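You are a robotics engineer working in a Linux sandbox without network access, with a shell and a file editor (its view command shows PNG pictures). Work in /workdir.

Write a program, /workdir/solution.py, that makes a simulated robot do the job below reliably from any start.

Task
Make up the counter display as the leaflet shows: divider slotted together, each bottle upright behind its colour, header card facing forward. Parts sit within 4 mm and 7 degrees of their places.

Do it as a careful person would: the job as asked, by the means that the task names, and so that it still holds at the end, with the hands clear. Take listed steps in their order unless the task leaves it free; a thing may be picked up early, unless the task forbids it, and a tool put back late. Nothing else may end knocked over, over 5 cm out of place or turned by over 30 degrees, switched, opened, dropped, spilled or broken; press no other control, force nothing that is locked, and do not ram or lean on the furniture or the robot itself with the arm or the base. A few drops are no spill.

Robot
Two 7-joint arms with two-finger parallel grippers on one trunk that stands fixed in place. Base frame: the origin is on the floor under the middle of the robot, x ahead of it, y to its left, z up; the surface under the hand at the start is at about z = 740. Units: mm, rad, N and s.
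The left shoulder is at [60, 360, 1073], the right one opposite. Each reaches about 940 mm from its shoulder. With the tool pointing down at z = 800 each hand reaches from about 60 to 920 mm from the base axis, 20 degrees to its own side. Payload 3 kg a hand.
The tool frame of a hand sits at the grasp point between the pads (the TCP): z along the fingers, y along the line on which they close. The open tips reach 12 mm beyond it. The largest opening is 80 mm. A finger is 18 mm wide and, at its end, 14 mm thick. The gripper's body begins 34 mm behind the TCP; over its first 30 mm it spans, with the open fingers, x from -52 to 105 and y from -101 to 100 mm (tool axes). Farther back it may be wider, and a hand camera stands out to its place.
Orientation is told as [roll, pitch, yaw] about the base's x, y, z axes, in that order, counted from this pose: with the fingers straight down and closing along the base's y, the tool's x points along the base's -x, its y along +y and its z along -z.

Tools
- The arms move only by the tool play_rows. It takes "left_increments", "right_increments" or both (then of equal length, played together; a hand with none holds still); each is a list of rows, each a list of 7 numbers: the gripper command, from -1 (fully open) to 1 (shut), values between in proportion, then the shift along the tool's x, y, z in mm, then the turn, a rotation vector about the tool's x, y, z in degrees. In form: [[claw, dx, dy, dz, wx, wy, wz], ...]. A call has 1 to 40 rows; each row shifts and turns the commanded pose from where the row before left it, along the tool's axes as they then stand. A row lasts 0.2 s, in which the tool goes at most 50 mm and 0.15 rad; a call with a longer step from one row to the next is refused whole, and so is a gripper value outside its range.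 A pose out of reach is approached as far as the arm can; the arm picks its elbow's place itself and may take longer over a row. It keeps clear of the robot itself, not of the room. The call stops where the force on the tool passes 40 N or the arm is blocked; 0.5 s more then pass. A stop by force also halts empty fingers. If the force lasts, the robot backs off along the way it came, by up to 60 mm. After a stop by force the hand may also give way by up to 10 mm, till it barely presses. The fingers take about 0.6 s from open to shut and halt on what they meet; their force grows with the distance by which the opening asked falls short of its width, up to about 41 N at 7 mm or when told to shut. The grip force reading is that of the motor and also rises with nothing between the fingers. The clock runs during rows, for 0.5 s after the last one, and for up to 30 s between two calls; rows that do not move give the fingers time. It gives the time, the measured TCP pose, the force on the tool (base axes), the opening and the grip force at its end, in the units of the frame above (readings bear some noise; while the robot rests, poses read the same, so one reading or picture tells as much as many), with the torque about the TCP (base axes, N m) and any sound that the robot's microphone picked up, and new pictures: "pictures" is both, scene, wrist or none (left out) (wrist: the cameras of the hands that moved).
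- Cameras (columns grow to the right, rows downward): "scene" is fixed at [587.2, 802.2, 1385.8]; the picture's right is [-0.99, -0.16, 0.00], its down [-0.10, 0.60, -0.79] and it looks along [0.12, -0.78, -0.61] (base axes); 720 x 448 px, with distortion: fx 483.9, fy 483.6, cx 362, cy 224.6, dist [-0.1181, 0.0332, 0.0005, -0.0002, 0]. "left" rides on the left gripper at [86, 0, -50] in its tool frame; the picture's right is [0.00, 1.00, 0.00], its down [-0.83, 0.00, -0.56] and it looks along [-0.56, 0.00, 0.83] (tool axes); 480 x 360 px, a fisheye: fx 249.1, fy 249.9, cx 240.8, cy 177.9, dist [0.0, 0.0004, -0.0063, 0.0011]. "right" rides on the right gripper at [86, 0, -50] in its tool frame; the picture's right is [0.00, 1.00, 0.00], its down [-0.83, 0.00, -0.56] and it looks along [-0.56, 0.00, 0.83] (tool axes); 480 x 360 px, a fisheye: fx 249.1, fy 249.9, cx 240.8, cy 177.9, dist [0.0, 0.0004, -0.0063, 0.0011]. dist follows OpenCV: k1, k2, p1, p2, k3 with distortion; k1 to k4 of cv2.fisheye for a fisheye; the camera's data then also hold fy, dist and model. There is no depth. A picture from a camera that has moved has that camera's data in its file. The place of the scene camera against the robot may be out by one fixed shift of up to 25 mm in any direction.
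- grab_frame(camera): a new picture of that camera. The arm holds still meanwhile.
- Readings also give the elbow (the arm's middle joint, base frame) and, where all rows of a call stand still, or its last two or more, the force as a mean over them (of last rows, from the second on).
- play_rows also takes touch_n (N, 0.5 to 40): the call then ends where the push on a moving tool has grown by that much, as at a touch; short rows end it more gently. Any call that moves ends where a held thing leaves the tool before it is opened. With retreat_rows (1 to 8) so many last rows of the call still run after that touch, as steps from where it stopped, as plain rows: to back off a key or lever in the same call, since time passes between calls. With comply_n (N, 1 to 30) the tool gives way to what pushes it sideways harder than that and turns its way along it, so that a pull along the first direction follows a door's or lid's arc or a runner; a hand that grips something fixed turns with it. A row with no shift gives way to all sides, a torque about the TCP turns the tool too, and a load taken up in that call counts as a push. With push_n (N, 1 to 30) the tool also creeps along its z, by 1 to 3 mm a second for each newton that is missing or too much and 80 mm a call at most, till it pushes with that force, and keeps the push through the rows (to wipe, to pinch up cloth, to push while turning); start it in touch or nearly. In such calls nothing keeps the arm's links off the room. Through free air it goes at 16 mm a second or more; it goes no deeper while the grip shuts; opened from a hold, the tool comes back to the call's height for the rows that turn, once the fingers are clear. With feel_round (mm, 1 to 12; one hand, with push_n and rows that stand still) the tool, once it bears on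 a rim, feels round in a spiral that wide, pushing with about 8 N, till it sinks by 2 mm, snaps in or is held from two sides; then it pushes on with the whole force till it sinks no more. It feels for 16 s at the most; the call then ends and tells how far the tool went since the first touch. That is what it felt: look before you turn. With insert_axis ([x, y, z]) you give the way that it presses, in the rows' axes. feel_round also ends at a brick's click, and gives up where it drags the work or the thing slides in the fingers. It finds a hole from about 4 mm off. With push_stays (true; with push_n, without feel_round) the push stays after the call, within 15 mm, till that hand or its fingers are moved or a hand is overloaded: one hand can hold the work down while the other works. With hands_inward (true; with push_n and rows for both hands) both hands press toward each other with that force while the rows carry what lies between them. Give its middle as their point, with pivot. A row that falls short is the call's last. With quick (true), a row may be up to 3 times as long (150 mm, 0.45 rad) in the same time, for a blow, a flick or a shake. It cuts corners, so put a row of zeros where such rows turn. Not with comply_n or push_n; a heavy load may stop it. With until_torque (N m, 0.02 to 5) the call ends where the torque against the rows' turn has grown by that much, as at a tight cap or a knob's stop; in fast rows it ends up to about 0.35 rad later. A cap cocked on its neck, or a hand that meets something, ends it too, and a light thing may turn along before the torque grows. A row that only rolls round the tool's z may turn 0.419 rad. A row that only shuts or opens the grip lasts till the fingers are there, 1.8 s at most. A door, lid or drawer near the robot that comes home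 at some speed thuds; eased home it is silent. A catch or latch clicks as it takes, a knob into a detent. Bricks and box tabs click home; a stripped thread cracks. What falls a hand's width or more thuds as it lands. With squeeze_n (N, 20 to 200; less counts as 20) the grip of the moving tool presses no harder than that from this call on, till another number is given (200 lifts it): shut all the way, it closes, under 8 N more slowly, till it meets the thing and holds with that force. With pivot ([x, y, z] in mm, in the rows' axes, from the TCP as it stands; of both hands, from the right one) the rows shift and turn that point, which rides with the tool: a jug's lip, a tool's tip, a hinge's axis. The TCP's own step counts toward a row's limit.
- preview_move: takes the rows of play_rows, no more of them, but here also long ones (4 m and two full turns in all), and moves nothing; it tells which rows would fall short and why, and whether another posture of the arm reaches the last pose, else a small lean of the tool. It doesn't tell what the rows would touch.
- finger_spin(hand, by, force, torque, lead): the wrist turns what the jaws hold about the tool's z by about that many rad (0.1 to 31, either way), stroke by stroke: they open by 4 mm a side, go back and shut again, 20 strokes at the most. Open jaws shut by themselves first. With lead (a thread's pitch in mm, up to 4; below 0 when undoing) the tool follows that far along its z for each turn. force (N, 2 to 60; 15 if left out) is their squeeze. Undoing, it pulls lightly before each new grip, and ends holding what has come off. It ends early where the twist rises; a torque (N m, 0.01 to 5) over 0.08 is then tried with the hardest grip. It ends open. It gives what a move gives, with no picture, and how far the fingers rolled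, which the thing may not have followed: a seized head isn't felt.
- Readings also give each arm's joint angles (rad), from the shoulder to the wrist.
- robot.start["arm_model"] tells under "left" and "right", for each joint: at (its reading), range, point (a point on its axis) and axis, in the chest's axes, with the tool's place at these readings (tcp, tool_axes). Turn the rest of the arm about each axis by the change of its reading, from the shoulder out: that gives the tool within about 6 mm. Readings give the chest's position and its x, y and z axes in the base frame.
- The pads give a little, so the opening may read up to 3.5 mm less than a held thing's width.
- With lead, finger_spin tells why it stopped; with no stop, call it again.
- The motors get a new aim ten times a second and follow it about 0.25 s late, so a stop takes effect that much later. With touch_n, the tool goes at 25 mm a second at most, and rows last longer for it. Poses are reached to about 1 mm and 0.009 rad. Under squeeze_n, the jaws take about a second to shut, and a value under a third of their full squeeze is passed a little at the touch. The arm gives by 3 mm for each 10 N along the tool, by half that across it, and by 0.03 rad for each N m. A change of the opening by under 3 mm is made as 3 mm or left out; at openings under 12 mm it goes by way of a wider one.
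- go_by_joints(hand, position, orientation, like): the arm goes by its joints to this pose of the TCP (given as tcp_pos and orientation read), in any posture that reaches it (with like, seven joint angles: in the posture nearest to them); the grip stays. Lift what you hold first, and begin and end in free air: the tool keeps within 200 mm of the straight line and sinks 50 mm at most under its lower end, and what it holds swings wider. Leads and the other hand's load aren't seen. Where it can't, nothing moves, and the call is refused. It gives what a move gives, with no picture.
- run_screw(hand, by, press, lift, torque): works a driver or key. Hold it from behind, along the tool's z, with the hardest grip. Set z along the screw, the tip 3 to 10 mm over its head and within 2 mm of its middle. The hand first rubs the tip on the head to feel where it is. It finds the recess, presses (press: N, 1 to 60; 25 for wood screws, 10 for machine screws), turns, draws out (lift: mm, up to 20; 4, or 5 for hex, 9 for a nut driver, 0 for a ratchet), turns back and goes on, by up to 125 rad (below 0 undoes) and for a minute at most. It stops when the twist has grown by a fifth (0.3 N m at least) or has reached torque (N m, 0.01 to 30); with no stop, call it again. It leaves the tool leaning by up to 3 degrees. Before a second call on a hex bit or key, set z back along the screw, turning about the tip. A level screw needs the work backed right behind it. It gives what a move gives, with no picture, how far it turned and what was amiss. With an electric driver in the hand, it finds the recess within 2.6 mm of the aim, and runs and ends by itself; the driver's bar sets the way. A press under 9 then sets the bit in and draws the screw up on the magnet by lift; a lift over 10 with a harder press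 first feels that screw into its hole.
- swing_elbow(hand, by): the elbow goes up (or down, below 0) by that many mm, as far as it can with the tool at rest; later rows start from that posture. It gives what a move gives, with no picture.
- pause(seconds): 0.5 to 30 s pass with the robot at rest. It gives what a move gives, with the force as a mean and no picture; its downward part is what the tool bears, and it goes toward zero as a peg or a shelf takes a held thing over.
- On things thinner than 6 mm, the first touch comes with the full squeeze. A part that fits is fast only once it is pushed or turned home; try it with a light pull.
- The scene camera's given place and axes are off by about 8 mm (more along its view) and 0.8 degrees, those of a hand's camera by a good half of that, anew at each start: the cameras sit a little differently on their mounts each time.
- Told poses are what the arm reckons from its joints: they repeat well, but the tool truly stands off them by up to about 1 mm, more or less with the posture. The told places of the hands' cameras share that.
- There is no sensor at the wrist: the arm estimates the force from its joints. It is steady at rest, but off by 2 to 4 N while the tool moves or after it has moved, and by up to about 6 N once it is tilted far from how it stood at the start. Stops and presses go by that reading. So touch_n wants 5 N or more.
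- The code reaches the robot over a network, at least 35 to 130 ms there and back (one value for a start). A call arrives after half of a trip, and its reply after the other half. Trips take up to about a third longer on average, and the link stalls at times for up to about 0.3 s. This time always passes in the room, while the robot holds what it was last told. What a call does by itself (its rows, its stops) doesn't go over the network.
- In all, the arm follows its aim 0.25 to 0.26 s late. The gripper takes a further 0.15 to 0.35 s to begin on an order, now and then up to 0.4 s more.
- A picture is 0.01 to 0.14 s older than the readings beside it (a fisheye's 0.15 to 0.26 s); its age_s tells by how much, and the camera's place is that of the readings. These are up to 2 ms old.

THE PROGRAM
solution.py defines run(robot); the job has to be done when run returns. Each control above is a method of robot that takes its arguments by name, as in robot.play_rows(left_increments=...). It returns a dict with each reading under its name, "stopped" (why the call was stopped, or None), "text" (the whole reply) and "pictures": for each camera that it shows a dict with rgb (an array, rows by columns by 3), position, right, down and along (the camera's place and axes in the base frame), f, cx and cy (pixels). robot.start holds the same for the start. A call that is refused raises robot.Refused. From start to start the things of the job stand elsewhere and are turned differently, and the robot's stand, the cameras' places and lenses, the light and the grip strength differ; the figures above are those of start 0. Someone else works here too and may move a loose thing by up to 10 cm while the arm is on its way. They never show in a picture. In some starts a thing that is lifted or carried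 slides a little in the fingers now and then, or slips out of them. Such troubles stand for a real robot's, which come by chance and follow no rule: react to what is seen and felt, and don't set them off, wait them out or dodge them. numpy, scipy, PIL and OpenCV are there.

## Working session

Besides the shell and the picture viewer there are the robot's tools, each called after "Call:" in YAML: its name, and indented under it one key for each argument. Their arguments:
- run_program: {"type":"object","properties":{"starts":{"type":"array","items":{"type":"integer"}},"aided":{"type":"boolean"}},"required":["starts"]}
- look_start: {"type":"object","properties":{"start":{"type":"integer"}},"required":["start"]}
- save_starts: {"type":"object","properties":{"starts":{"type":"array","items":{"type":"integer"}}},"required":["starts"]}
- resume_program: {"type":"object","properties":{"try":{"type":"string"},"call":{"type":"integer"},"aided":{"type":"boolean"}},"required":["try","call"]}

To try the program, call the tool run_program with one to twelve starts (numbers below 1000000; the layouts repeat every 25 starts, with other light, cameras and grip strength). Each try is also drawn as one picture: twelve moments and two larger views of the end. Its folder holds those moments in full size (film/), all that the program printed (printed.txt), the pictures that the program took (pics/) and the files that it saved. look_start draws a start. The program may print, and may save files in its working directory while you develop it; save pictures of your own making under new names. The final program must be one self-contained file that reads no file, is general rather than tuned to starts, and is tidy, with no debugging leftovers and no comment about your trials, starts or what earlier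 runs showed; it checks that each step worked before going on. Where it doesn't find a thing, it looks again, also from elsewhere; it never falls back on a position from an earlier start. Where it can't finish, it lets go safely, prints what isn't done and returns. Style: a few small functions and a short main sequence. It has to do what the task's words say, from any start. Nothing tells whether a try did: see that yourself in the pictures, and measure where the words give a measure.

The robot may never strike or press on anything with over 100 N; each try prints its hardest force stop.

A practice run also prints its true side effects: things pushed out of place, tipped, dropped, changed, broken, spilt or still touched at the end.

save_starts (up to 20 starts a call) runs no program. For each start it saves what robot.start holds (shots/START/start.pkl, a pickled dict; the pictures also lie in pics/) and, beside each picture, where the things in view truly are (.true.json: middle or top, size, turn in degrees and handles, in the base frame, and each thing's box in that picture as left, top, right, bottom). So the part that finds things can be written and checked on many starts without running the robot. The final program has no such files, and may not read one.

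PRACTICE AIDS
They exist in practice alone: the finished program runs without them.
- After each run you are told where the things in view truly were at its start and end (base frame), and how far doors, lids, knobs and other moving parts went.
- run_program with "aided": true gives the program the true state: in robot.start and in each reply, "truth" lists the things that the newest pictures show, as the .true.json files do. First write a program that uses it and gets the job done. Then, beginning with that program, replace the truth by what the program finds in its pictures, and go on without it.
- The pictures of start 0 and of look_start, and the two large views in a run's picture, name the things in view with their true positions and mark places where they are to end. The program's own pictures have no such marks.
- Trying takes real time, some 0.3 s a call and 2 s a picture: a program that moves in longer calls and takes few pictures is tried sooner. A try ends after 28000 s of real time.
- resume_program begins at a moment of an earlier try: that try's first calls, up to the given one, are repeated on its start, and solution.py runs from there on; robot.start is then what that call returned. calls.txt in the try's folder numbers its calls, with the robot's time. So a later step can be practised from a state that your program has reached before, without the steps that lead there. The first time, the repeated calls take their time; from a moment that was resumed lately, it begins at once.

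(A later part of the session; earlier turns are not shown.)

```bash
cd /workdir && wc -l src/*.py && ls && cat build.py
```

```text
   159 src/p1_geom.py
   103 src/p2_shapes.py
   336 src/p3_vision.py
   187 src/p4_arm.py
   357 src/p5_plan.py
   315 src/p6_find.py
   711 src/p7_job.py
  2168 total
ba0.py
build.py
cal10.pkl
cal4.npy
core.py
dev.py
e.py
e1.py
e10.py
e2.py
e3.py
e4.py
e5.py
e6.py
e7.py
e8.py
e9.py
ed.py
ex1.py
ex2.py
ex3.py
ex4.py
ex5.py
ex6.py
f1.py
f2.py
far.pkl
far1.pkl
far2.pkl
far3.pkl
far4.pkl
harness.txt
inj
inject.txt
lg
lib0.py
lib1.py
lyv.pkl
mk.py
mk2.py
mk3.py
mk4.py
mk5.py
mont.py
o0.txt
o1.txt
off.py
pics
poses64.pkl
rect.py
replay.py
rp.py
runs
shots
sm
solution.py
src
src_020
src_025
src_026
src_031
src_036
src_040
src_042pre
src_045
src_048
src_055
src_064
st7.pkl
st_022_start7_680.pkl
st_031_start21_227.pkl
st_031_start9_211.pkl
st_040_start39_219.pk2
st_041_start28_326.pkl
st_041_start30_622.pkl
st_041_start30_836.pkl
st_042_start206_818.pk2
st_043_start205_362.pk2
st_044_start211_215.pk2
st_045_start221_399.pk2
st_045_start224_166.pk2
st_048_start229_145.pk2
st_048_start238_578.pk2
st_054_start228_580.pk2
st_064_start248_152.pk2
stands.pkl
start0
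state.py
summ.py
sv
sv.py
t1.py
t10.py
t11.py
t12.py
t13.py
t14.py
t15.py
t16.py
t17.py
t18.py
t19.py
t2.py
t20.py
t21.py
t22.py
t23.py
t24.py
t25.py
t26.py
t27.py
t3.py
t30.py
t31.py
t32.py
t33.py
t34.py
t35.py
t36.py
t37.py
t38.py
t39.py
t4.py
t40.py
t41.py
t42.py
t43.py
t44.py
t45.py
t46.py
t47.py
t48.py
t49.py
t5.py
t50.py
t51.py
t52.py
t53.py
t54.py
t55.py
t56.py
t57.py
t58.py
t59.py
t6.py
t60.py
t61.py
t62.py
t63.py
t64.py
t65.py
t66.py
t67.py
t68.py
t69.py
t7.py
t70.py
t71.py
t8.py
t9.py
t_a.py
t_b.py
t_c.py
tr.py
v
x1.txt
x2.txt
x3.txt
x4.txt
x5.txt
x6.txt
x7.txt
x8.txt
x8a.txt
x9.txt
x9a.txt
xc.txt
xd.txt
xh.txt
xk.txt
xs.txt
xx.txt
import sys,glob,os
src=''.join(open(f).read() for f in sorted(glob.glob('/workdir/src/p*.py')))
rp=(f'/workdir/runs/{sys.argv[1]}/rec.pkl',int(sys.argv[2])) if len(sys.argv)>2 else None
extra=open(os.environ['X']).read() if 'X' in os.environ else ''
open('/workdir/solution.py','w').write(src+open('/workdir/harness.txt').read()+f'_REPLAY = {rp!r}\n'+extra)
compile(open('/workdir/solution.py').read(),'s','exec')
```

```bash
cd /workdir && cat src/p1_geom.py src/p2*.py
```

```text
"""Makes up the counter display: divider, bottles behind their colours, header card.

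Lengths are in mm and angles in degrees. Poses are 4 x 4 matrices. A hand's frame sits at its TCP
with z up along the wrist, y along the closing line and the camera on its -x side. A thing's frame
sits at the middle of its underside, with x along its length and its front toward -y.
"""
import contextlib
import functools
import itertools

import cv2
import numpy as np
from scipy.ndimage import maximum_filter1d, minimum_filter1d, uniform_filter1d
from scipy.optimize import least_squares
from scipy.spatial import KDTree
from scipy.spatial.transform import Rotation

TABLE = 740.0
X, Y, Z, ROLL, PITCH, YAW = range(6)
ON_TABLE = (X, Y, YAW)


# ---------------------------------------------------------------- geometry

def pose(x=0.0, y=0.0, z=0.0, roll=0.0, pitch=0.0, yaw=0.0):
    matrix = np.eye(4)
    matrix[:3, :3] = Rotation.from_euler('xyz', [roll, pitch, yaw], degrees=True).as_matrix()
    matrix[:3, 3] = x, y, z
    return matrix


def numbers(matrix):
    """The arguments of pose() that give this matrix."""
    return np.r_[matrix[:3, 3], Rotation.from_matrix(matrix[:3, :3]).as_euler('xyz', degrees=True)]


def inverse(matrix):
    return np.linalg.inv(matrix)


def apply(matrix, points):
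    return np.asarray(points, float) @ matrix[:3, :3].T + matrix[:3, 3]


def wrap(angle):
    return (angle + 180) % 360 - 180


def heading(matrix):
    """How far a pose, or each of several, is turned about the vertical, apart from its lean."""
    return np.degrees(np.arctan2(matrix[..., 1, 0] - matrix[..., 0, 1], matrix[..., 0, 0] + matrix[..., 1, 1]))


def is_upright(matrix):
    return matrix[2, 2] > 0.998


def apart(first, second):
    return np.linalg.norm((first - second)[:3, 3])


def at_height(matrix, height):
    return pose(z=height - matrix[2, 3]) @ matrix


def grid(*axes):
    return np.stack(np.meshgrid(*axes, indexing='ij'), -1).reshape(-1, len(axes)).astype(float)


def ring(radius, height, count=12):
    angles = np.arange(count) * 2 * np.pi / count
    return np.c_[radius * np.cos(angles), radius * np.sin(angles), np.full(count, height)]


class Blocks:
    """A rigid shape made of blocks, each given as (x0, x1, y0, y1, z0, z1)."""

    def __init__(self, *blocks):
        limits = np.array(blocks, float).reshape(-1, 3, 2)
        self.low, self.high = limits.min(2), limits.max(2)
        self.points, self.tangents = self._edges()
        self.half_length, _, self.height = self.high.max(0)

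    def _edges(self, spacing=2.5):
        points, tangents = [], []
        for low, high, axis in ((*block, axis) for block in zip(self.low, self.high) for axis in range(3)):
            count = max(int((high[axis] - low[axis]) / spacing), 3)
            along = low[axis] + (np.arange(count) + 0.5) * (high[axis] - low[axis]) / count
            across = [k for k in range(3) if k != axis]
            nudges = np.insert(grid([-0.1, 0.1], [-0.1, 0.1]), axis, 0, 1)
            for corner in grid(*zip(low[across], high[across])):
                line = np.insert(np.tile(corner, (count, 1)), axis, along, 1)
                is_crease = sum(self.depth(line + nudge) > 0 for nudge in nudges) % 2 == 1
                points.append(line[is_crease])
                tangents.append(np.tile(np.eye(3)[axis], (is_crease.sum(), 1)))
        return np.concatenate(points), np.concatenate(tangents)

    def filling(self, spacing=7):
        """Points all through the shape."""
        return np.concatenate([grid(*(np.linspace(a, b, int((b - a) / spacing) + 2) for a, b in zip(low, high)))
                               for low, high in zip(self.low, self.high)])

    def depth(self, points):
        """How far each point lies inside the shape (below 0: outside)."""
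        return np.minimum(points[..., None, :] - self.low, self.high - points[..., None, :]).min(-1).max(-1)

    def hides(self, eye, points, margin=-0.1):
        rays = (points - eye)[:, None, :] + 1e-9
        first, second = (self.low - margin - eye) / rays, (self.high + margin - eye) / rays
        enter, leave = np.minimum(first, second).max(2), np.maximum(first, second).min(2)
        return ((enter < leave) & (enter < 1) & (leave > 0)).any(1)

    def outline(self, eye):
        seen = ~self.hides(eye, self.points)
        return self.points[seen], self.tangents[seen]


class Lathe:
    """A round shape given by its profile of (radius, height) and the circles that show on it."""

    def __init__(self, profile, circles):
        self.profile = np.array(profile, float)
        self.circles = circles
        self.points = np.concatenate([ring(radius, height, 8) for radius, height in self.profile])

    def hides(self, eye, points, margin=-0.3):
        heights = np.arange(0.5, self.profile[-1, 1], 1.5)
        radii = np.interp(heights, self.profile[:, 1], self.profile[:, 0]) + margin
        rays = points - eye
        share = (heights - eye[2]) / (rays[:, 2:] + 1e-9)
        off_axis = np.hypot(eye[0] + share * rays[:, :1], eye[1] + share * rays[:, 1:2])
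        return ((off_axis < radii) & (share > 0) & (share < 1)).any(1)

    def outline(self, eye):
        points, tangents = [], []
        bearing, distance = np.arctan2(eye[1], eye[0]), np.hypot(eye[0], eye[1])
        for (r0, z0), (r1, z1) in zip(self.profile, self.profile[1:]):
            share = np.arange(1, z1 - z0 - 0.5, 1.5)[:, None] / max(z1 - z0, 1)
            cosine = (r0 + (r1 - r0) / max(z1 - z0, 1) * (eye[2] - z0)) / distance
            for side in (-1, 1) if abs(cosine) < 1 else ():
                angle = bearing + side * np.arccos(cosine)
                foot, top = (np.array([r * np.cos(angle), r * np.sin(angle), z]) for r, z in ((r0, z0), (r1, z1)))
                points.append(foot + share * (top - foot))
                tangents.append(np.tile((top - foot) / np.linalg.norm(top - foot), (len(share), 1)))
        for index, (radius, height) in enumerate(self.profile[:-1]):
            circle = ring(radius, height, int(4 * radius))
            outward, above = circle[:, :2] @ eye[:2] / radius - radius, eye[2] - height
            (r0, z0), (r1, z1) = self.profile[index - 1] if index else (0, 0), self.profile[index + 1]
            is_rim = ((height - z0) * outward > (radius - r0) * above) != ((z1 - height) * outward > (r1 - radius) * above)
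            points.append(circle[is_rim & (height > 70)])
            tangents.append(np.cross([0, 0, 1 / radius], points[-1]))
        for radius, height in self.circles:
            points.append(ring(radius, height, int(4 * radius)))
            tangents.append(np.cross([0, 0, 1 / radius], points[-1]))
        points, tangents = np.concatenate(points), np.concatenate(tangents)
        seen = ~self.hides(eye, points)
        return points[seen], tangents[seen]


# ---------------------------------------------------------------- the things and the hand

BOX = Blocks((-92.5, 92.5, -50.5, 50.5, 0, 4), (-92.5, 92.5, -50.5, -47.5, 0, 50), (-92.5, 92.5, 40.5, 43.5, 0, 50),
             (-92.5, -89.5, -50.5, 50.5, 0, 50), (89.5, 92.5, -50.5, 50.5, 0, 50), (-89.5, 89.5, 47.5, 50.5, 0, 62))
FLOOR, RIM, MIDLINE, PITCH_OF_CELLS, POCKET = 4.0, 50.0, -3.5, 45.3, 45.5
COLUMNS = PITCH_OF_CELLS * np.array([-1.5, -0.5, 0.5, 1.5])
ROWS = MIDLINE + 22.75, MIDLINE - 22.75

SLOTS = -110, -55, 0, 55, 110
STAND = Blocks((-30, 30, -130, 130, 0, 8),
               *((-30, 30, y + side * 1.8, y + side * 9.5, 8, 24) for y in SLOTS for side in (-1, 1)))
SHORT = Blocks((-43, 43, -1.5, 1.5, 29, 58), (-43, -2, -1.5, 1.5, 0, 58), (2, 43, -1.5, 1.5, 0, 58))
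LONG = Blocks((-88.5, 88.5, -1.5, 1.5, 0, 29),
              *((x0, x1, -1.5, 1.5, 0, 58) for x0, x1 in ((-88.5, -47.3), (-43.3, -2), (2, 43.3), (47.3, 88.5))))
HEADER = Blocks((-88.5, 88.5, -1.5, 1.5, 0, 170))
BOTTLE = Lathe([(18, 0), (20, 3), (20, 71), (18.5, 77), (14.4, 81.5), (14.4, 97), (5.8, 97.1), (2.3, 114)],
               [(19.5, 2.5), (20.2, 20.7), (20.2, 56.7), (14.4, 97), (5.8, 97.2), (2.3, 114)])
COLOURS = 'pink', 'white', 'orange', 'blue'
BOTTLE_COLOURS = *COLOURS, 'purple'

# Where each part stands in the stand, where it belongs in the box, and where the hand holds it.
# Cards are held deep between the fingers, so that they aren't lost if they slide.
CARDS = {'short strip 1': SHORT, 'short strip 2': SHORT, 'short strip 3': SHORT, 'long strip': LONG, 'header': HEADER}
PLACES = {'long strip': pose(0, MIDLINE, FLOOR), 'header': pose(0, POCKET, FLOOR),
          'short strip 1': pose(0, MIDLINE, FLOOR, yaw=90),
          'short strip 2': pose(-PITCH_OF_CELLS, MIDLINE, FLOOR, yaw=90),
          'short strip 3': pose(PITCH_OF_CELLS, MIDLINE, FLOOR, yaw=90)}
GRIPS = {SHORT: pose(21, 0, 32), LONG: pose(56, 0, 32), HEADER: pose(-40, 0, 143), BOTTLE: pose(0, 0, 93.5)}
NOZZLE_GRIP = pose(0, 0, 110)

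# A bottle on its side and a strip laid flat, in a frame on the table under their middle.
LYING, FLAT = pose(-57, 0, 20, pitch=90), pose(0, 29, 1.5, roll=90)

# The header stands too close behind the long strip for the hand. Slid aside, it rests with one corner on the table.
HEADER_ASIDE = pose(-30, SLOTS[4], 8, pitch=-3.3) @ pose(-50)

# The room that a hand needs on its way down, and the room that the box needs while it is slid.
HAND_ROOM = Blocks((-32, 32, -112, 112, 31, 400), (-44, 44, -112, 112, 42, 400), (0, 63, -34, 34, 42, 400),
                   (-116, 0, -31, 31, 30, 400), (-19, 19, -48, 48, -14, 400))
BOX_ROOM = Blocks((-104, 104, -62, 62, -200, 400))

# The room that a load needs on its way, also if it slides between the fingers and a card swings down.
LOAD_ROOMS = {SHORT: Blocks((-75, 75, -18, 18, -62, 70)), LONG: Blocks((-115, 125, -18, 18, -136, 70)),
              HEADER: Blocks((-175, 130, -18, 18, -69, 180)), BOTTLE: Blocks((-44, 44, -34, 34, -20, 120))}


def hand_in_view(gap):
    """What a hand's own camera sees of it at this opening: the palm and the fingers."""
    half = gap / 2
    fingers = [(-width, width, side * half, side * (half + thick), low, high) for side in (-1, 1)
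               for width, thick, low, high in ((10, 16, -12, 8), (11, 22, 8, 16), (12, 30, 16, 34))]
    return Blocks((-20, 20, -101, 101, 34, 105), *fingers)


@functools.cache
def close_room(gap, inner):
    """The least room that a hand needs at this opening, but for a space of the inner width between its fingers."""
    fingers = [(-width, width, side * inner / 2, side * (gap / 2 + thick), low, 34) for side in (-1, 1)
               for width, thick, low in ((11, 16, -13), (13, 23, 8), (14, 31, 16))]
    return Blocks((-30, 30, -104, 104, 32, 250), (-42, 42, -104, 104, 44, 250), (-112, 58, -31, 31, 32, 250), *fingers)


def border(half_length, half_width, height):
    return np.r_[grid(np.arange(-half_length, half_length + 1, 8), [-half_width, half_width], [height]),
                 grid([-half_length, half_length], np.arange(-half_width, half_width + 1, 8), [height])]


# Colour patterns: (colour, weight, points at one height). A point is 'clear' if any view shows the table through it.
BOX_PATTERN = [*(('yellow', 0.5, grid(np.arange(-84, 85, 8), np.arange(-42, 43, 7), [z])) for z in (5, 45)),
               *(('yellow', -0.5, border(104, 62, z)) for z in (5, 45))]
STAND_PATTERN = [('brown', 0.25, grid(np.arange(-24, 25, 8), np.arange(-124, 101, 8), [5])),
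                 ('clear', 0.25, border(46, 146, 0)), ('brown', -0.15, border(42, 142, 5)),
                 ('brown', 0.1, grid(np.arange(-36, 37, 8), SLOTS[:3], [55])),
                 ('brown', -0.25, grid(np.arange(-36, 37, 8), SLOTS[:3], [130])),
                 ('brown', 0.08, grid(np.arange(-80, 81, 8), SLOTS[3:4], [55])),
                 ('yellow', 0.25, grid(np.arange(-80, 81, 8), SLOTS[4:], [75])),
                 ('white', 0.08, grid(np.arange(-80, 81, 8), SLOTS[4:], [160]))]


def standing_pattern(colour):
    return [(colour, 0.5, ring(13, 66)), (colour, 0.4, ring(9, 88)), ('white', 0.1, ring(2, 104)),
            ('table', -0.5, ring(10, 6)), ('clear', -0.3, ring(7, 76)), (colour, -0.3, ring(30, 66, 24)),
            ('clear', 0.2, ring(32, 0, 24)), ('clear', 0.4, ring(30, 66, 24))]


def lying_pattern(colour):
    def stripe(start, end):
        return grid(np.arange(start, end, 5), [-7, 0, 7], [26])

    def sides(margin):
        heights = np.r_[3, 9, 15, np.arange(33, 115 if margin > 0 else 97, 4)]
        radii = np.interp(heights, *BOTTLE.profile.T[::-1]) + margin
        return np.c_[np.tile(heights - 57, 2), np.r_[radii, -radii], np.full(2 * len(heights), 20)]

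    around = np.r_[sides(7), grid([-67], np.arange(-16, 17, 4), [20])]
    return [(colour, 0.25, stripe(-52, -41)), ('white', 0.2, stripe(-22, -6)), (colour, 0.5, stripe(6, 37)),
            ('table', -0.6, sides(-4)), ('clear', -0.2, sides(-9)), (colour, -0.3, around), ('clear', 0.55, around)]


def flat_pattern(strip):
    return [('brown', 0.5, grid(np.arange(6 - strip.half_length, strip.half_length - 5, 6), np.arange(-24, 25, 6), [3])),
            ('clear', 0.3, border(strip.half_length + 10, 39, 0)), ('brown', -0.3, border(strip.half_length + 10, 39, 0))]
```

```bash
cd /workdir && cat src/p3*.py
```

```text
# ---------------------------------------------------------------- seeing

TABLE_GREEN = 0.893, 1.161, 0.949
HUES = {'table': (-0.095, 0.02), 'white': (0.0, 0.015), 'brown': (0.085, 0.13), 'orange': (0.10, 0.235),
        'pink': (0.13, 0.02), 'purple': (0.10, -0.11), 'blue': (-0.13, -0.18)}


def hue_of(rgb):
    red, green, blue = np.moveaxis(rgb, -1, 0)
    return np.stack([red - green, (red + green) / 2 - blue], -1) / (red + green + blue + 20)[..., None]


def white_balance(rgb):
    """The gains that take a camera's colour cast out of its pictures, going by the green of the table."""
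    pixels = cv2.GaussianBlur(np.float32(rgb), (0, 0), 1.5).reshape(-1, 3)
    redness, yellowness = hue_of(pixels).T
    green = pixels[(redness < -0.03) & (yellowness > -0.06) & (pixels[:, 1] > 0.7 * np.median(pixels[:, 1]))]
    return np.float32(TABLE_GREEN / np.median(green / green.mean(1, keepdims=True), axis=0))


class View:
    """A picture of a hand's fisheye camera, with the camera's corrected pose and colours."""

    def __init__(self, picture, mount, gains, blockers):
        self.lens = picture
        self.told = np.eye(4)
        self.told[:3] = np.transpose([picture[key] for key in ('right', 'down', 'along', 'position')])
        self.camera = self.told @ mount
        self.blockers = blockers
        self.rgb = picture['rgb'] * gains
        self.smooth = cv2.GaussianBlur(self.rgb, (0, 0), 0.6)
        hues = hue_of(self.smooth)
        self.warmth = np.tanh((hues @ np.float32([1.5, 1]) - 0.04) / 0.2)
        nearest = np.linalg.norm(hues[:, :, None] - np.float32(list(HUES.values())), axis=3).argmin(2)
        self.masks = {name: np.float32(nearest == index) for index, name in enumerate(HUES)}
        self.masks['white'] *= self.smooth.mean(2) > 0.75 * np.median(self.smooth)
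        self.masks['yellow'], self.masks['orange'] = self.masks['orange'], self.masks['orange'] + self.masks['brown']
        self.unexplained = np.ones_like(self.warmth)

    def project(self, points, camera=None):
        x, y, z = apply(inverse(self.camera if camera is None else camera), points).T
        radius = np.hypot(x, y) + 1e-9
        angle = np.arctan2(radius, z)
        scale = angle * np.polyval([*self.lens['dist'][::-1], 1], np.minimum(angle, 1.3) ** 2) / radius
        return np.c_[self.lens['cx'] + self.lens['f'] * x * scale, self.lens['cy'] + self.lens['fy'] * y * scale]

    def in_frame(self, pixels):
        rows, columns = self.rgb.shape[:2]
        inside = ((pixels > 4) & (pixels < (columns - 5, rows - 5))).all(1)
        return inside & (np.linalg.norm(pixels - (columns / 2, rows / 2), axis=1) < 0.53 * columns)

    def sees(self, points, blockers=()):
        seen = self.in_frame(self.project(points))
        for shape, place in (*self.blockers, *blockers):
            local = inverse(place)
            seen[seen] = ~shape.hides(apply(local, self.camera[:3, 3]), apply(local, points[seen]), 0.7)
        return seen

    def share(self, colour, points):
        """How many of these points, of those in the picture, show this colour (0 to 1)."""
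        points = points[self.sees(points)]
        return float(sample(self.masks[colour], self.project(points)[None]).mean()) if len(points) else 0.0

    def erase(self, shape, place):
        """Leaves a thing that has been found out of later searches, so that it isn't taken for another."""
        hull = cv2.convexHull(np.int32(self.project(apply(place, shape.points)).clip(-999, 999)))
        cv2.fillConvexPoly(self.unexplained, hull, 0)
        cv2.polylines(self.unexplained, [hull], True, 0, 5)

    def outline(self, shape, place, blockers=()):
        """The points of the shape's edges that this view shows and their directions, in the shape's frame."""
        points, tangents = shape.outline(apply(inverse(place), self.camera[:3, 3]))
        seen = self.sees(apply(place, points), blockers)
        return points[seen], tangents[seen]


def sample(image, pixels):
    pixels = pixels.astype(np.float32)
    return cv2.remap(image, pixels[..., 0], pixels[..., 1], cv2.INTER_LINEAR, borderMode=cv2.BORDER_REPLICATE)


def silhouette(view, shape, place, points, tangents):
    """Those edge points that have the shape on one side only, directed so that it is always the same side."""
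    eye = apply(inverse(place), view.camera[:3, 3])
    side = np.cross(tangents, points - eye)
    side *= 0.5 / (np.linalg.norm(side, axis=1, keepdims=True) + 1e-9)
    left, right = (shape.hides(eye, eye + 9 * (points + sign * side - eye)) for sign in (1, -1))
    return points[left != right], (tangents * np.where(left, -1, 1)[:, None])[left != right]


def edge_profiles(view, shape, place, free, blockers, width, by_colour):
    """Edge strength across each visible edge point, how far each free number moves it across, and its direction.

    With by_colour, only the border between a yellow or brown shape and its background counts.
    """
    points, tangents = view.outline(shape, place, blockers)
    if by_colour:
        points, tangents = silhouette(view, shape, place, points, tangents)
    if len(points) < 12:
        return None
    pixels = view.project(apply(place, points))
    along = view.project(apply(place, points + tangents)) - pixels
    normals = along[:, ::-1] * (1, -1) / (np.linalg.norm(along, axis=1, keepdims=True) + 1e-9)
    nudges = [view.project(apply(shifted(place, [axis], 0.1), points)) for axis in free]
    slopes = np.transpose([((nudged - pixels) * normals).sum(1) / 0.1 for nudged in nudges])
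    across = pixels[:, None] + np.arange(-width - 0.5, width + 0.6, 0.25)[:, None] * normals[:, None]
    if by_colour:
        warmth = sample(view.warmth, across)
        contrast = np.maximum(warmth[:, :-4] - warmth[:, 4:], 0)
    else:
        colours = sample(view.smooth, across)
        change = uniform_filter1d(colours[:, 4:] - colours[:, :-4], 3, axis=0)
        contrast = np.linalg.norm(change, axis=2) / (np.linalg.norm(colours[:, 2:-2], axis=2) + 40)
    return contrast / (contrast + 0.1), slopes, tangents


def shifted(place, axes, amounts):
    change = np.zeros(6)
    change[list(axes)] = amounts
    return place @ pose(*change)


def search_edges(view, shape, place, spans, blockers=(), by_colour=False):
    """The pose within the spans (a dict by axis) at which the shape's edges lie best on those of the picture."""
    width = 30
    found = edge_profiles(view, shape, place, spans, blockers, width, by_colour)
    if found is None:
        return place
    strength, slopes, _ = (each[::1 + len(found[0]) // 250] for each in found)
    strength = strength - uniform_filter1d(strength, 29, axis=1)
    limits = np.array(list(spans.values()), float)
    steps = np.maximum(1 / (np.percentile(np.abs(slopes), 80, axis=0) + 1e-6), limits / 14)
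    trials = grid(*(np.arange(-count, count + 1) for count in limits // steps)) * steps
    columns = np.clip(np.rint((trials @ slopes.T + width) * 4).astype(int), 0, 8 * width)
    return shifted(place, spans, trials[strength[np.arange(len(slopes)), columns].sum(1).argmax()])


def fit(view, shape, place, free, blockers=(), by_colour=False):
    """Fits the free numbers of the pose to the picture. Gives the pose and the share of edges that match."""
    for tolerance in (8, 6, 4, 2, 1) if by_colour else (1.2, 0.9, 0.7, 0.5, 0.5):
        width = int(2 + 2 * tolerance)
        found = edge_profiles(view, shape, place, free, blockers, width, by_colour)
        if found is None:
            return place, 0.0
        strength, slopes, _ = found
        offsets = np.arange(1 - 4 * width, 4 * width) / 4
        before, here, after = strength[:, :-2], strength[:, 1:-1], strength[:, 2:]
        appeal = here * (here >= before) * (here > after) * np.exp(-0.5 * (offsets / (2 * tolerance)) ** 2)
        best = np.arange(len(here)), appeal.argmax(1)
        error = offsets[best[1]] + ((after - before) / (8 * (2 * here - before - after) + 1e-9))[best].clip(-0.2, 0.2)
        weighted = slopes.T * appeal[best] / (1 + (error / tolerance) ** 2)
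        place = shifted(place, free, np.linalg.solve(weighted @ slopes + 0.02 * np.eye(len(free)), weighted @ error))
    return place, float(np.mean((np.abs(error) < 0.9) & (appeal[best] > 0.15)))


def best(results):
    """Of several (pose, quality) pairs, the one of the highest quality."""
    return max(results, key=lambda result: result[1])


def agreement(view, shape, place, blockers):
    """How well the picture bears out a yellow or brown thing at this pose, along its worse direction (0 to 1)."""
    shares = []
    for by_colour in (False, True):
        found = edge_profiles(view, shape, place, [X], blockers, 4, by_colour)
        if found is None:
            return 0.0
        strength, _, tangents = found
        near, far = strength[:, 11:22].max(1), strength.max(1) * 0.8 if by_colour else strength[:, [10, 22]].mean(1)
        matched = near > np.maximum(far, 0.2)
        shares.append(min((matched[along].sum() + 2) / (along.sum() + 4) for along in np.abs(tangents.T[:2]) > 0.9))
    return float(np.mean(shares))


def calibrate(sightings, box):
    """The camera's mounting error and the box's pose that best explain the sightings, and the mean misfit in pixels.

    A sighting is a view, points of the box and the pixels at which that view shows them.
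    """
    def misfit(guess):
        mount, place = pose(*guess[:6]), pose(*guess[6:8], TABLE, yaw=guess[8])
        errors = [view.project(apply(place, points), view.told @ mount) - pixels for view, points, pixels in sightings]
        return np.r_[np.concatenate(errors).ravel(), guess[:3] * 0.4, guess[3:6] * 4]

    result = least_squares(misfit, np.r_[np.zeros(6), numbers(box)[[X, Y, YAW]]], loss='cauchy', f_scale=0.5)
    return pose(*result.x[:6]), pose(*result.x[6:8], TABLE, yaw=result.x[8]), float(np.abs(result.fun).mean())


def sharpest_line(views, lines):
    """Of these lines of points on the table's plane, 1 mm apart, the one across which the colour changes most."""
    points, total = lines.reshape(-1, 3), 0
    for view in views:
        colours = sample(view.smooth, view.project(points).reshape(len(lines), -1, 2))
        seen = view.sees(points).reshape(len(lines), -1)
        change = np.linalg.norm(colours[4:] - colours[:-4], axis=2) / (colours[4:].mean(2) + 30) * seen[4:] * seen[:-4]
        total += (change / (change + 0.1)).sum(1)
    return lines[2 + (total - uniform_filter1d(total, 41)).argmax()]


def table_corner(views, front, left):
    """The x of the table's front edge and the y of its left end, which lie beyond these."""
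    x = sharpest_line(views, grid(np.arange(-220, 10), np.arange(-400, 500, 15), [TABLE]).reshape(230, -1, 3) + (front, 0, 0))[0, 0]
    lines = grid(x + np.arange(10, 400, 10), left + np.arange(130, 450), [TABLE]).reshape(-1, 320, 3).swapaxes(0, 1)
    return x, sharpest_line(views, lines)[0, 1]


class CardSearch:
    """Finds a card in any pose: where the views show an even face in its colours, edges round it and other colours beyond.

    The poses are those of the card's middle.
    """

    def __init__(self, views, shape):
        self.views, self.shape, self.half_size = views, shape, shape.high.max(0) * (1, 0, 0.5)
        self.random, self.maps = np.random.default_rng(0), []
        for view in views:
            colours = np.dstack([view.masks[colour] for colour in ('brown', 'yellow', 'white')])
            slope = np.linalg.norm(np.gradient(view.smooth, axis=(0, 1)), axis=(0, 3)) / (view.smooth.mean(2) + 20)
            evidence = np.dstack([np.where(colours, 0.3 + 0.7 * view.unexplained[..., None], -1), slope / (slope + 0.1)])
            in_frame = view.in_frame(grid(*map(np.arange, slope.shape))[:, ::-1]).reshape(*slope.shape, 1)
            self.maps.append(cv2.GaussianBlur(np.float32(evidence * in_frame), (0, 0), 0.8))

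    def pattern(self, margin):
        """Points of the card, and the weight of each map at each, as seen from the back and from the front."""
        face = grid(np.linspace(-1, 1, 7), [0], (-1, -0.5, 0, 0.75, 1) if self.shape is HEADER else (-1, 0, 1))
        rim = np.r_[grid(np.linspace(-0.8, 0.8, 5), [0], (-1, 1)), grid((-1, 1), [0], np.linspace(-0.7, 0.7, 3))]
        points = np.r_[face * (self.half_size - margin), rim * (self.half_size + margin), rim * self.half_size]
        counts = len(face), len(rim), len(rim)
        for_colour, for_edge = (np.repeat(np.divide(each, counts), counts) for each in ((1, -0.5, 0), (-0.8, 0, 0.8)))
        printed = (self.shape is HEADER) * np.where(points[:, 2] < 25, 1, 2)
        return points, np.array([np.c_[np.eye(3)[colours] * for_colour[:, None], for_edge] for colours in (0 * printed, printed)])

    def scores(self, places, margin):
        local, weights = self.pattern(margin)
        points, total = local @ places[:, :3, :3].swapaxes(1, 2) + places[:, None, :3, 3], 0
        for view, evidence in zip(self.views, self.maps):
            shows_front = ((places[:, :3, 3] - view.camera[:3, 3]) * places[:, :3, 1]).sum(1) > 0
            seen = sample(evidence, view.project(points.reshape(-1, 3)).reshape(len(places), -1, 2))
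            total += (seen * weights[shows_front.astype(int)]).sum((1, 2))
        return total / len(self.views) - np.maximum(TABLE - margin - points[..., 2].min(1), 0) / 50

    def climb(self, places, margins):
        """The best pose that ever smaller random changes of these lead to, and its score."""
        for margin in margins:
            places = places[self.scores(places, margin).argsort()[-3 * margin ** 2:]]
            for _ in range(30):
                trials = np.repeat(places, 8, 0)
                steps = self.random.normal(size=(len(trials), 6)) * self.random.uniform(0, margin, (len(trials), 1))
                steps[::8] = 0
                trials[:, :3, 3] += steps[:, :3]
                trials[:, :3, :3] = trials[:, :3, :3] @ Rotation.from_rotvec(steps[:, 3:] / self.half_size[[2, 0, 0]]).as_matrix()
                places = trials[self.scores(trials, margin).reshape(-1, 8).argmax(1) + np.arange(0, len(trials), 8)]
        return best(zip(places, self.scores(places, margins[-1])))

    def around(self, point, radius):
        """The best pose within this distance of a point, and its score."""
        middles = grid(*(np.linspace(each - radius, each + radius, 42) for each in point[:2]), TABLE + np.arange(2, 130, 9))
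        shown = sum(sample(evidence, view.project(middles)[None])[0, :, :1 + (self.shape is HEADER)].max(1)
                    for view, evidence in zip(self.views, self.maps))
        places = np.tile(np.eye(4), (30000, 1, 1))
        places[:, :3, 3] = self.random.choice(middles[shown.argsort()[-1000:]], len(places))
        places[:, :3, :3] = Rotation.random(len(places), self.random).as_matrix()
        return self.climb(places, (9, 6, 4, 2))


class Plan:
    """The colours that the views show over a patch of the table, as maps by colour and height."""

    def __init__(self, views, low, high, step):
        self.views, self.step = views, step
        self.xs, self.ys = (np.arange(a, b, step) for a, b in zip(low, high))
        self.pixels, self.voices, self.maps = {}, {}, {}

    def layer(self, colour, height):
        if height not in self.pixels:
            points = grid(self.xs, self.ys, [TABLE + height])
            self.pixels[height] = [view.project(points).reshape(len(self.xs), -1, 2) for view in self.views]
            self.voices[height] = np.array([sample(view.unexplained, pixels) * view.sees(points).reshape(len(self.xs), -1)
                                            for view, pixels in zip(self.views, self.pixels[height])])
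        if (colour, height) not in self.maps:
            voices = self.voices[height]
            votes = voices * [sample(view.masks['table' if colour == 'clear' else colour], pixels)
                              for view, pixels in zip(self.views, self.pixels[height])]
            self.maps[colour, height] = (np.maximum(votes.max(0), 0.7 - voices.sum(0)) if colour == 'clear' else
                                         votes.sum(0) / np.maximum(voices.sum(0), min(len(self.views), 1.5)))
        return self.maps[colour, height]

    def scores(self, pattern, yaw):
        """How well the pattern, a list of (colour, weight, points at one height), fits at each place."""
        total = 0
        for colour, weight, points in pattern:
            cells = np.rint(apply(pose(yaw=yaw), points)[:, :2] / self.step).astype(int)
            half = np.abs(cells).max()
            kernel = np.zeros((2 * half + 1, 2 * half + 1), np.float32)
            np.add.at(kernel, tuple((cells + half).T), weight / len(cells))
            total += cv2.filter2D(self.layer(colour, points[0, 2]), -1, kernel, borderType=cv2.BORDER_CONSTANT)
        margin = int(30 / self.step)
        return np.pad(total[margin:-margin, margin:-margin], margin)

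    def best(self, pattern, yaws):
        """The pose on the table at which the pattern fits best, and its score."""
        scores = np.array([self.scores(pattern, yaw) for yaw in yaws])
        turn, row, column = np.unravel_index(scores.argmax(), scores.shape)
        return pose(self.xs[row], self.ys[column], TABLE, yaw=yaws[turn]), float(scores.max())

    def around(self, points, radius):
        return KDTree(points[:, :2]).query(grid(self.xs, self.ys))[0].reshape(len(self.xs), -1) < radius

    def bottles(self, yaws, misses):
        """The bottles on the patch that stand or lie at these yaws, as (colour, pose), the clearest first.

        Poses at which a closer look has found none count less.
        """
        kinds = [(colour, standing_pattern(colour), 0, pose()) for colour in BOTTLE_COLOURS]
        kinds += [(colour, lying_pattern(colour), yaw, LYING) for colour in BOTTLE_COLOURS for yaw in yaws]
        scores, found = np.array([self.scores(pattern, yaw) for _, pattern, yaw, _ in kinds]), []
        standing, lying = np.split(scores, [len(BOTTLE_COLOURS)])
        standing += np.where(standing > 1.08, 0.15, -0.15)
        for miss in misses:
            (standing if is_upright(miss) else lying)[:, self.around(apply(miss, [(0, 0, 57)]), 30)] -= 0.2
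        while scores.max() > 1:
            kind, row, column = np.unravel_index(scores.argmax(), scores.shape)
            colour, _, yaw, posture = kinds[kind]
            place = pose(self.xs[row], self.ys[column], TABLE, yaw=yaw) @ posture
            log('  seen', colour, apply(place, (0, 0, 57))[:2], yaw if posture is LYING else '', float(scores.max()))  #D
            found.append((colour, place))
            scores[:, self.around(apply(place, grid([0], [0], [15, 57, 90])), 38)] = 0
        return found

    def fixtures(self):
        """Points on the large things that hide the table in every view, such as the leaflet, which leans back."""
        hidden = cv2.medianBlur(np.uint8(self.layer('clear', 0) < 0.5), 7)
        hidden = cv2.morphologyEx(hidden, cv2.MORPH_OPEN, np.ones((55 // self.step, 115 // self.step), np.uint8))
        depth = (hidden * np.cumsum(hidden, 0) * self.step).ravel()
        return np.c_[grid(self.xs, self.ys), TABLE + 10 + 1.6 * depth][(depth > 0) & (depth < 160)][::3]
```

```bash
cd /workdir && cat src/p4*.py
```

```text
# ---------------------------------------------------------------- moving

UPPER_ARM, FOREARM = 327, 393


class Unfinished(Exception):
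    """A step that could not be done."""


class Setback(Exception):
    """Something that calls for another attempt at a step."""


class Arm:
    """One arm with its gripper, its camera and what it holds."""

    def __init__(self, robot, side):
        self.robot, self.side, self.other = robot, side, None
        self.outward = 1 if side == 'left' else -1
        self.shoulder = np.array([60, 360 * self.outward, 1073])
        self.aside = pose(400, 500 * self.outward, 1060)
        self.mount, self.gains = np.eye(4), white_balance(robot.start['pictures'][side]['rgb'])
        self.claw = -1.0
        self.load = self.in_hand = None
        self.glances = itertools.cycle((0, 30, -30))
        self.read(robot.start)
        self.aim = self.last_held = self.pose

    def read(self, reply):
        self.pose = pose(*reply[self.side + '_tcp_pos'], *np.degrees(reply[self.side + '_orientation']))
        self.gap = reply[self.side + '_finger_gap']
        self.is_blocked = bool(reply.get('stopped')) or np.linalg.norm(reply[self.side + '_ft_force']) > 15

    def bearing(self, hands):
        return np.degrees(np.arctan2(hands[..., 1, 3] - self.shoulder[1], hands[..., 0, 3] - self.shoulder[0]))

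    def twist(self, hands):
        """How far the wrist is turned from the middle of its range at these hand poses."""
        return wrap(heading(hands) - self.bearing(hands) + 45 * self.outward)

    def wrist(self, hands):
        """Where the forearm ends at these hand poses: behind the hand and off its axis, toward the shoulder."""
        axis = hands[..., :3, 2]
        to_shoulder = self.shoulder - hands[..., :3, 3]
        radial = to_shoulder - (to_shoulder * axis).sum(-1, keepdims=True) * axis
        return hands[..., :3, 3] + 207 * axis + 88 * radial / np.linalg.norm(radial, axis=-1, keepdims=True)

    def bend(self, hands):
        """How far the hand points inward of the forearm at these poses, with the elbow on top."""
        x, y, z = np.moveaxis(self.wrist(hands) - self.shoulder, -1, 0)
        level, direct = np.hypot(x, y), np.sqrt(x * x + y * y + z * z)
        at_wrist = np.arccos(np.minimum((direct ** 2 + FOREARM ** 2 - UPPER_ARM ** 2) / (2 * direct * FOREARM), 1))
        lean = np.arctan2(-(hands[..., 0, 2] * x + hands[..., 1, 2] * y) / level, hands[..., 2, 2])
        return 78 + np.degrees(np.arctan2(z, level) - at_wrist - lean)

    def strain(self, hands, margin=0):
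        """How far these hand poses lie beyond the arm's comfortable reach, twist and bend (0 where they don't)."""
        stretch = np.linalg.norm(self.wrist(hands) - self.shoulder, axis=-1)
        excesses = stretch + margin - 700, np.abs(self.twist(hands)) - 155, -28 - self.bend(hands)
        return np.maximum(excesses, 0).sum(0)

    def within_reach(self, hand):
        """The nearest pose to this one that the arm takes comfortably."""
        hand = hand.copy()
        for _ in range(150):
            twist = self.twist(hand)
            hand[:3, :3] = pose(yaw=np.clip(twist, -154, 154) - twist)[:3, :3] @ hand[:3, :3]
            if np.linalg.norm(self.wrist(hand) - self.shoulder) <= 700:
                break
            hand[:2, 3] += (self.shoulder[:2] - hand[:2, 3]) * 0.004
        return hand

    def way(self, start, end, step):
        """Poses from start to end, with the wrist turning the way round that its range allows."""
        def parts(hand):
            lean = Rotation.from_matrix((hand @ pose(yaw=-heading(hand)))[:3, :3]).as_rotvec(degrees=True)
            return np.r_[hand[:3, 3], lean[:2], self.twist(hand) + self.bearing(hand) - 45 * self.outward]

        def whole(x, y, z, about_x, about_y, yaw):
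            lean = Rotation.from_rotvec([about_x, about_y, 0], degrees=True).as_matrix()
            hand = pose(x, y, z, yaw=yaw)
            hand[:3, :3] = lean @ hand[:3, :3]
            return hand

        first, last = parts(start), parts(end)
        count = max(np.linalg.norm((last - first)[:3]) / step, np.abs(last - first)[3:].sum() / min(8, step / 2), 1)
        return [whole(*each) for each in np.linspace(first, last, int(np.ceil(count)) + 1)[1:]]

    def is_at(self, hand):
        return np.abs(numbers(inverse(hand) @ self.pose) * (1, 1, 1, 3, 3, 3)).max() < 3.5

    def move(self, *targets, step=40, **options):
        """Moves through the targets in straight lines. Tells whether it got there without a stop."""
        path = [self.aim]
        for target in targets:
            path += self.way(path[-1], target, step)
        for first in range(0, len(path) - 1, 40):
            piece, rows = path[first:first + 41], []
            for before, after in zip(piece, piece[1:]):
                change = inverse(before) @ after
                turn = Rotation.from_matrix(change[:3, :3]).as_rotvec(degrees=True)
                rows.append([self.claw, *(np.r_[change[:3, 3], turn] * (-1, 1, -1, -1, 1, -1)).tolist()])
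            reply = self.robot.play_rows(**{self.side + '_increments': rows}, **options)
            self.read(reply)
            error = numbers(inverse(piece[-1]) @ self.pose)
            astray = bool(reply['stopped']) or not self.is_at(piece[-1])
            self.aim = self.pose if astray else piece[-1] @ pose(*0.25 * error)
            log(' ', self.side[0], numbers(piece[-1]), 'e', error, 'g', self.gap, 'F', reply[self.side + '_ft_force'], reply['stopped'] or ('ASTRAY' if astray else ''))  #D
            if self.load:
                self.last_held = self.other.last_held = self.pose
            if self.load and self.claw == 1 and self.gap < 0.8:
                self.load = None
                raise Setback(f'something slipped out of the {self.side} hand')
            if astray:
                return False
        return True

    def go(self, *targets, step=40):
        """A move through free air, which has to arrive."""
        if not self.move(*targets, step=step):
            nearest = np.argmin([apart(target, self.pose) for target in targets])
            if self.is_blocked or not self.move(*targets[nearest:], step=step):
                raise Setback(f'the {self.side} arm is held up')

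    def open(self, gap, **options):
        if self.claw != 1 - gap / 40:
            self.claw = 1 - gap / 40
            self.move(self.aim, **options)

    def rise(self, height, step=40):
        if self.aim[2, 3] < height - 2:
            self.go(self.within_reach(at_height(self.aim, height)), step=step)

    def get_ready(self, gap):
        """Opens the empty hand so far, once it is above everything on the table."""
        self.rise(990)
        self.open(gap)

    def is_near(self, target):
        """Whether the target lies just about straight above or below the hand."""
        offset = np.abs(target - self.aim)
        return offset[:2, 3].max() < 8 and offset[:3, :3].max() < 0.1

    def swing(self, hand):
        """Goes by the joints to a pose high over the table, so that the elbow comes back to its place on top."""
        posture = -self.outward * self.bearing(hand), 20, 0, 105, 0, 70, self.outward * self.twist(hand) - 45
        with contextlib.suppress(self.robot.Refused):
            self.read(self.robot.go_by_joints(hand=self.side, position=hand[:3, 3].tolist(),
                                              orientation=np.radians(numbers(hand)[3:]).tolist(),
                                              like=np.radians(posture).tolist()))
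            self.aim = self.pose
        log(' ', self.side[0], 'swing', numbers(hand), 'e', numbers(inverse(hand) @ self.pose), '' if self.is_at(hand) else 'MISSED')  #D
        if not self.is_at(hand):
            self.go(hand)

    def travel(self, target):
        """Goes up, over everything on the table, and down to the target, with the other arm out of the way."""
        if target is not self.aside:
            self.other.park()
        height, step = 1035 if self.load is HEADER else 990, 30 if self.load else 40
        above = self.within_reach(at_height(target, max(height, target[2, 3])))
        if not self.is_near(target):
            self.rise(height, step)
            if self.load:
                self.go(above, step=step)
            else:
                self.swing(above)
        if not self.is_at(target):
            self.go(target, step=step)

    def park(self):
        if apart(self.pose, self.aside) > 10:
            self.travel(self.aside)

    def look(self):
        self.robot.pause(seconds=0.5)
        picture = self.robot.grab_frame(camera=self.side)['pictures'][self.side]
        return View(picture, self.mount, self.gains, [(hand_in_view(self.gap), self.pose)])

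    def carried(self):
        return [(self.load, self.pose @ self.in_hand)] if self.load else []

    def holding(self, place):
        """The hand pose at which the load has this pose."""
        return place @ inverse(self.in_hand)
```

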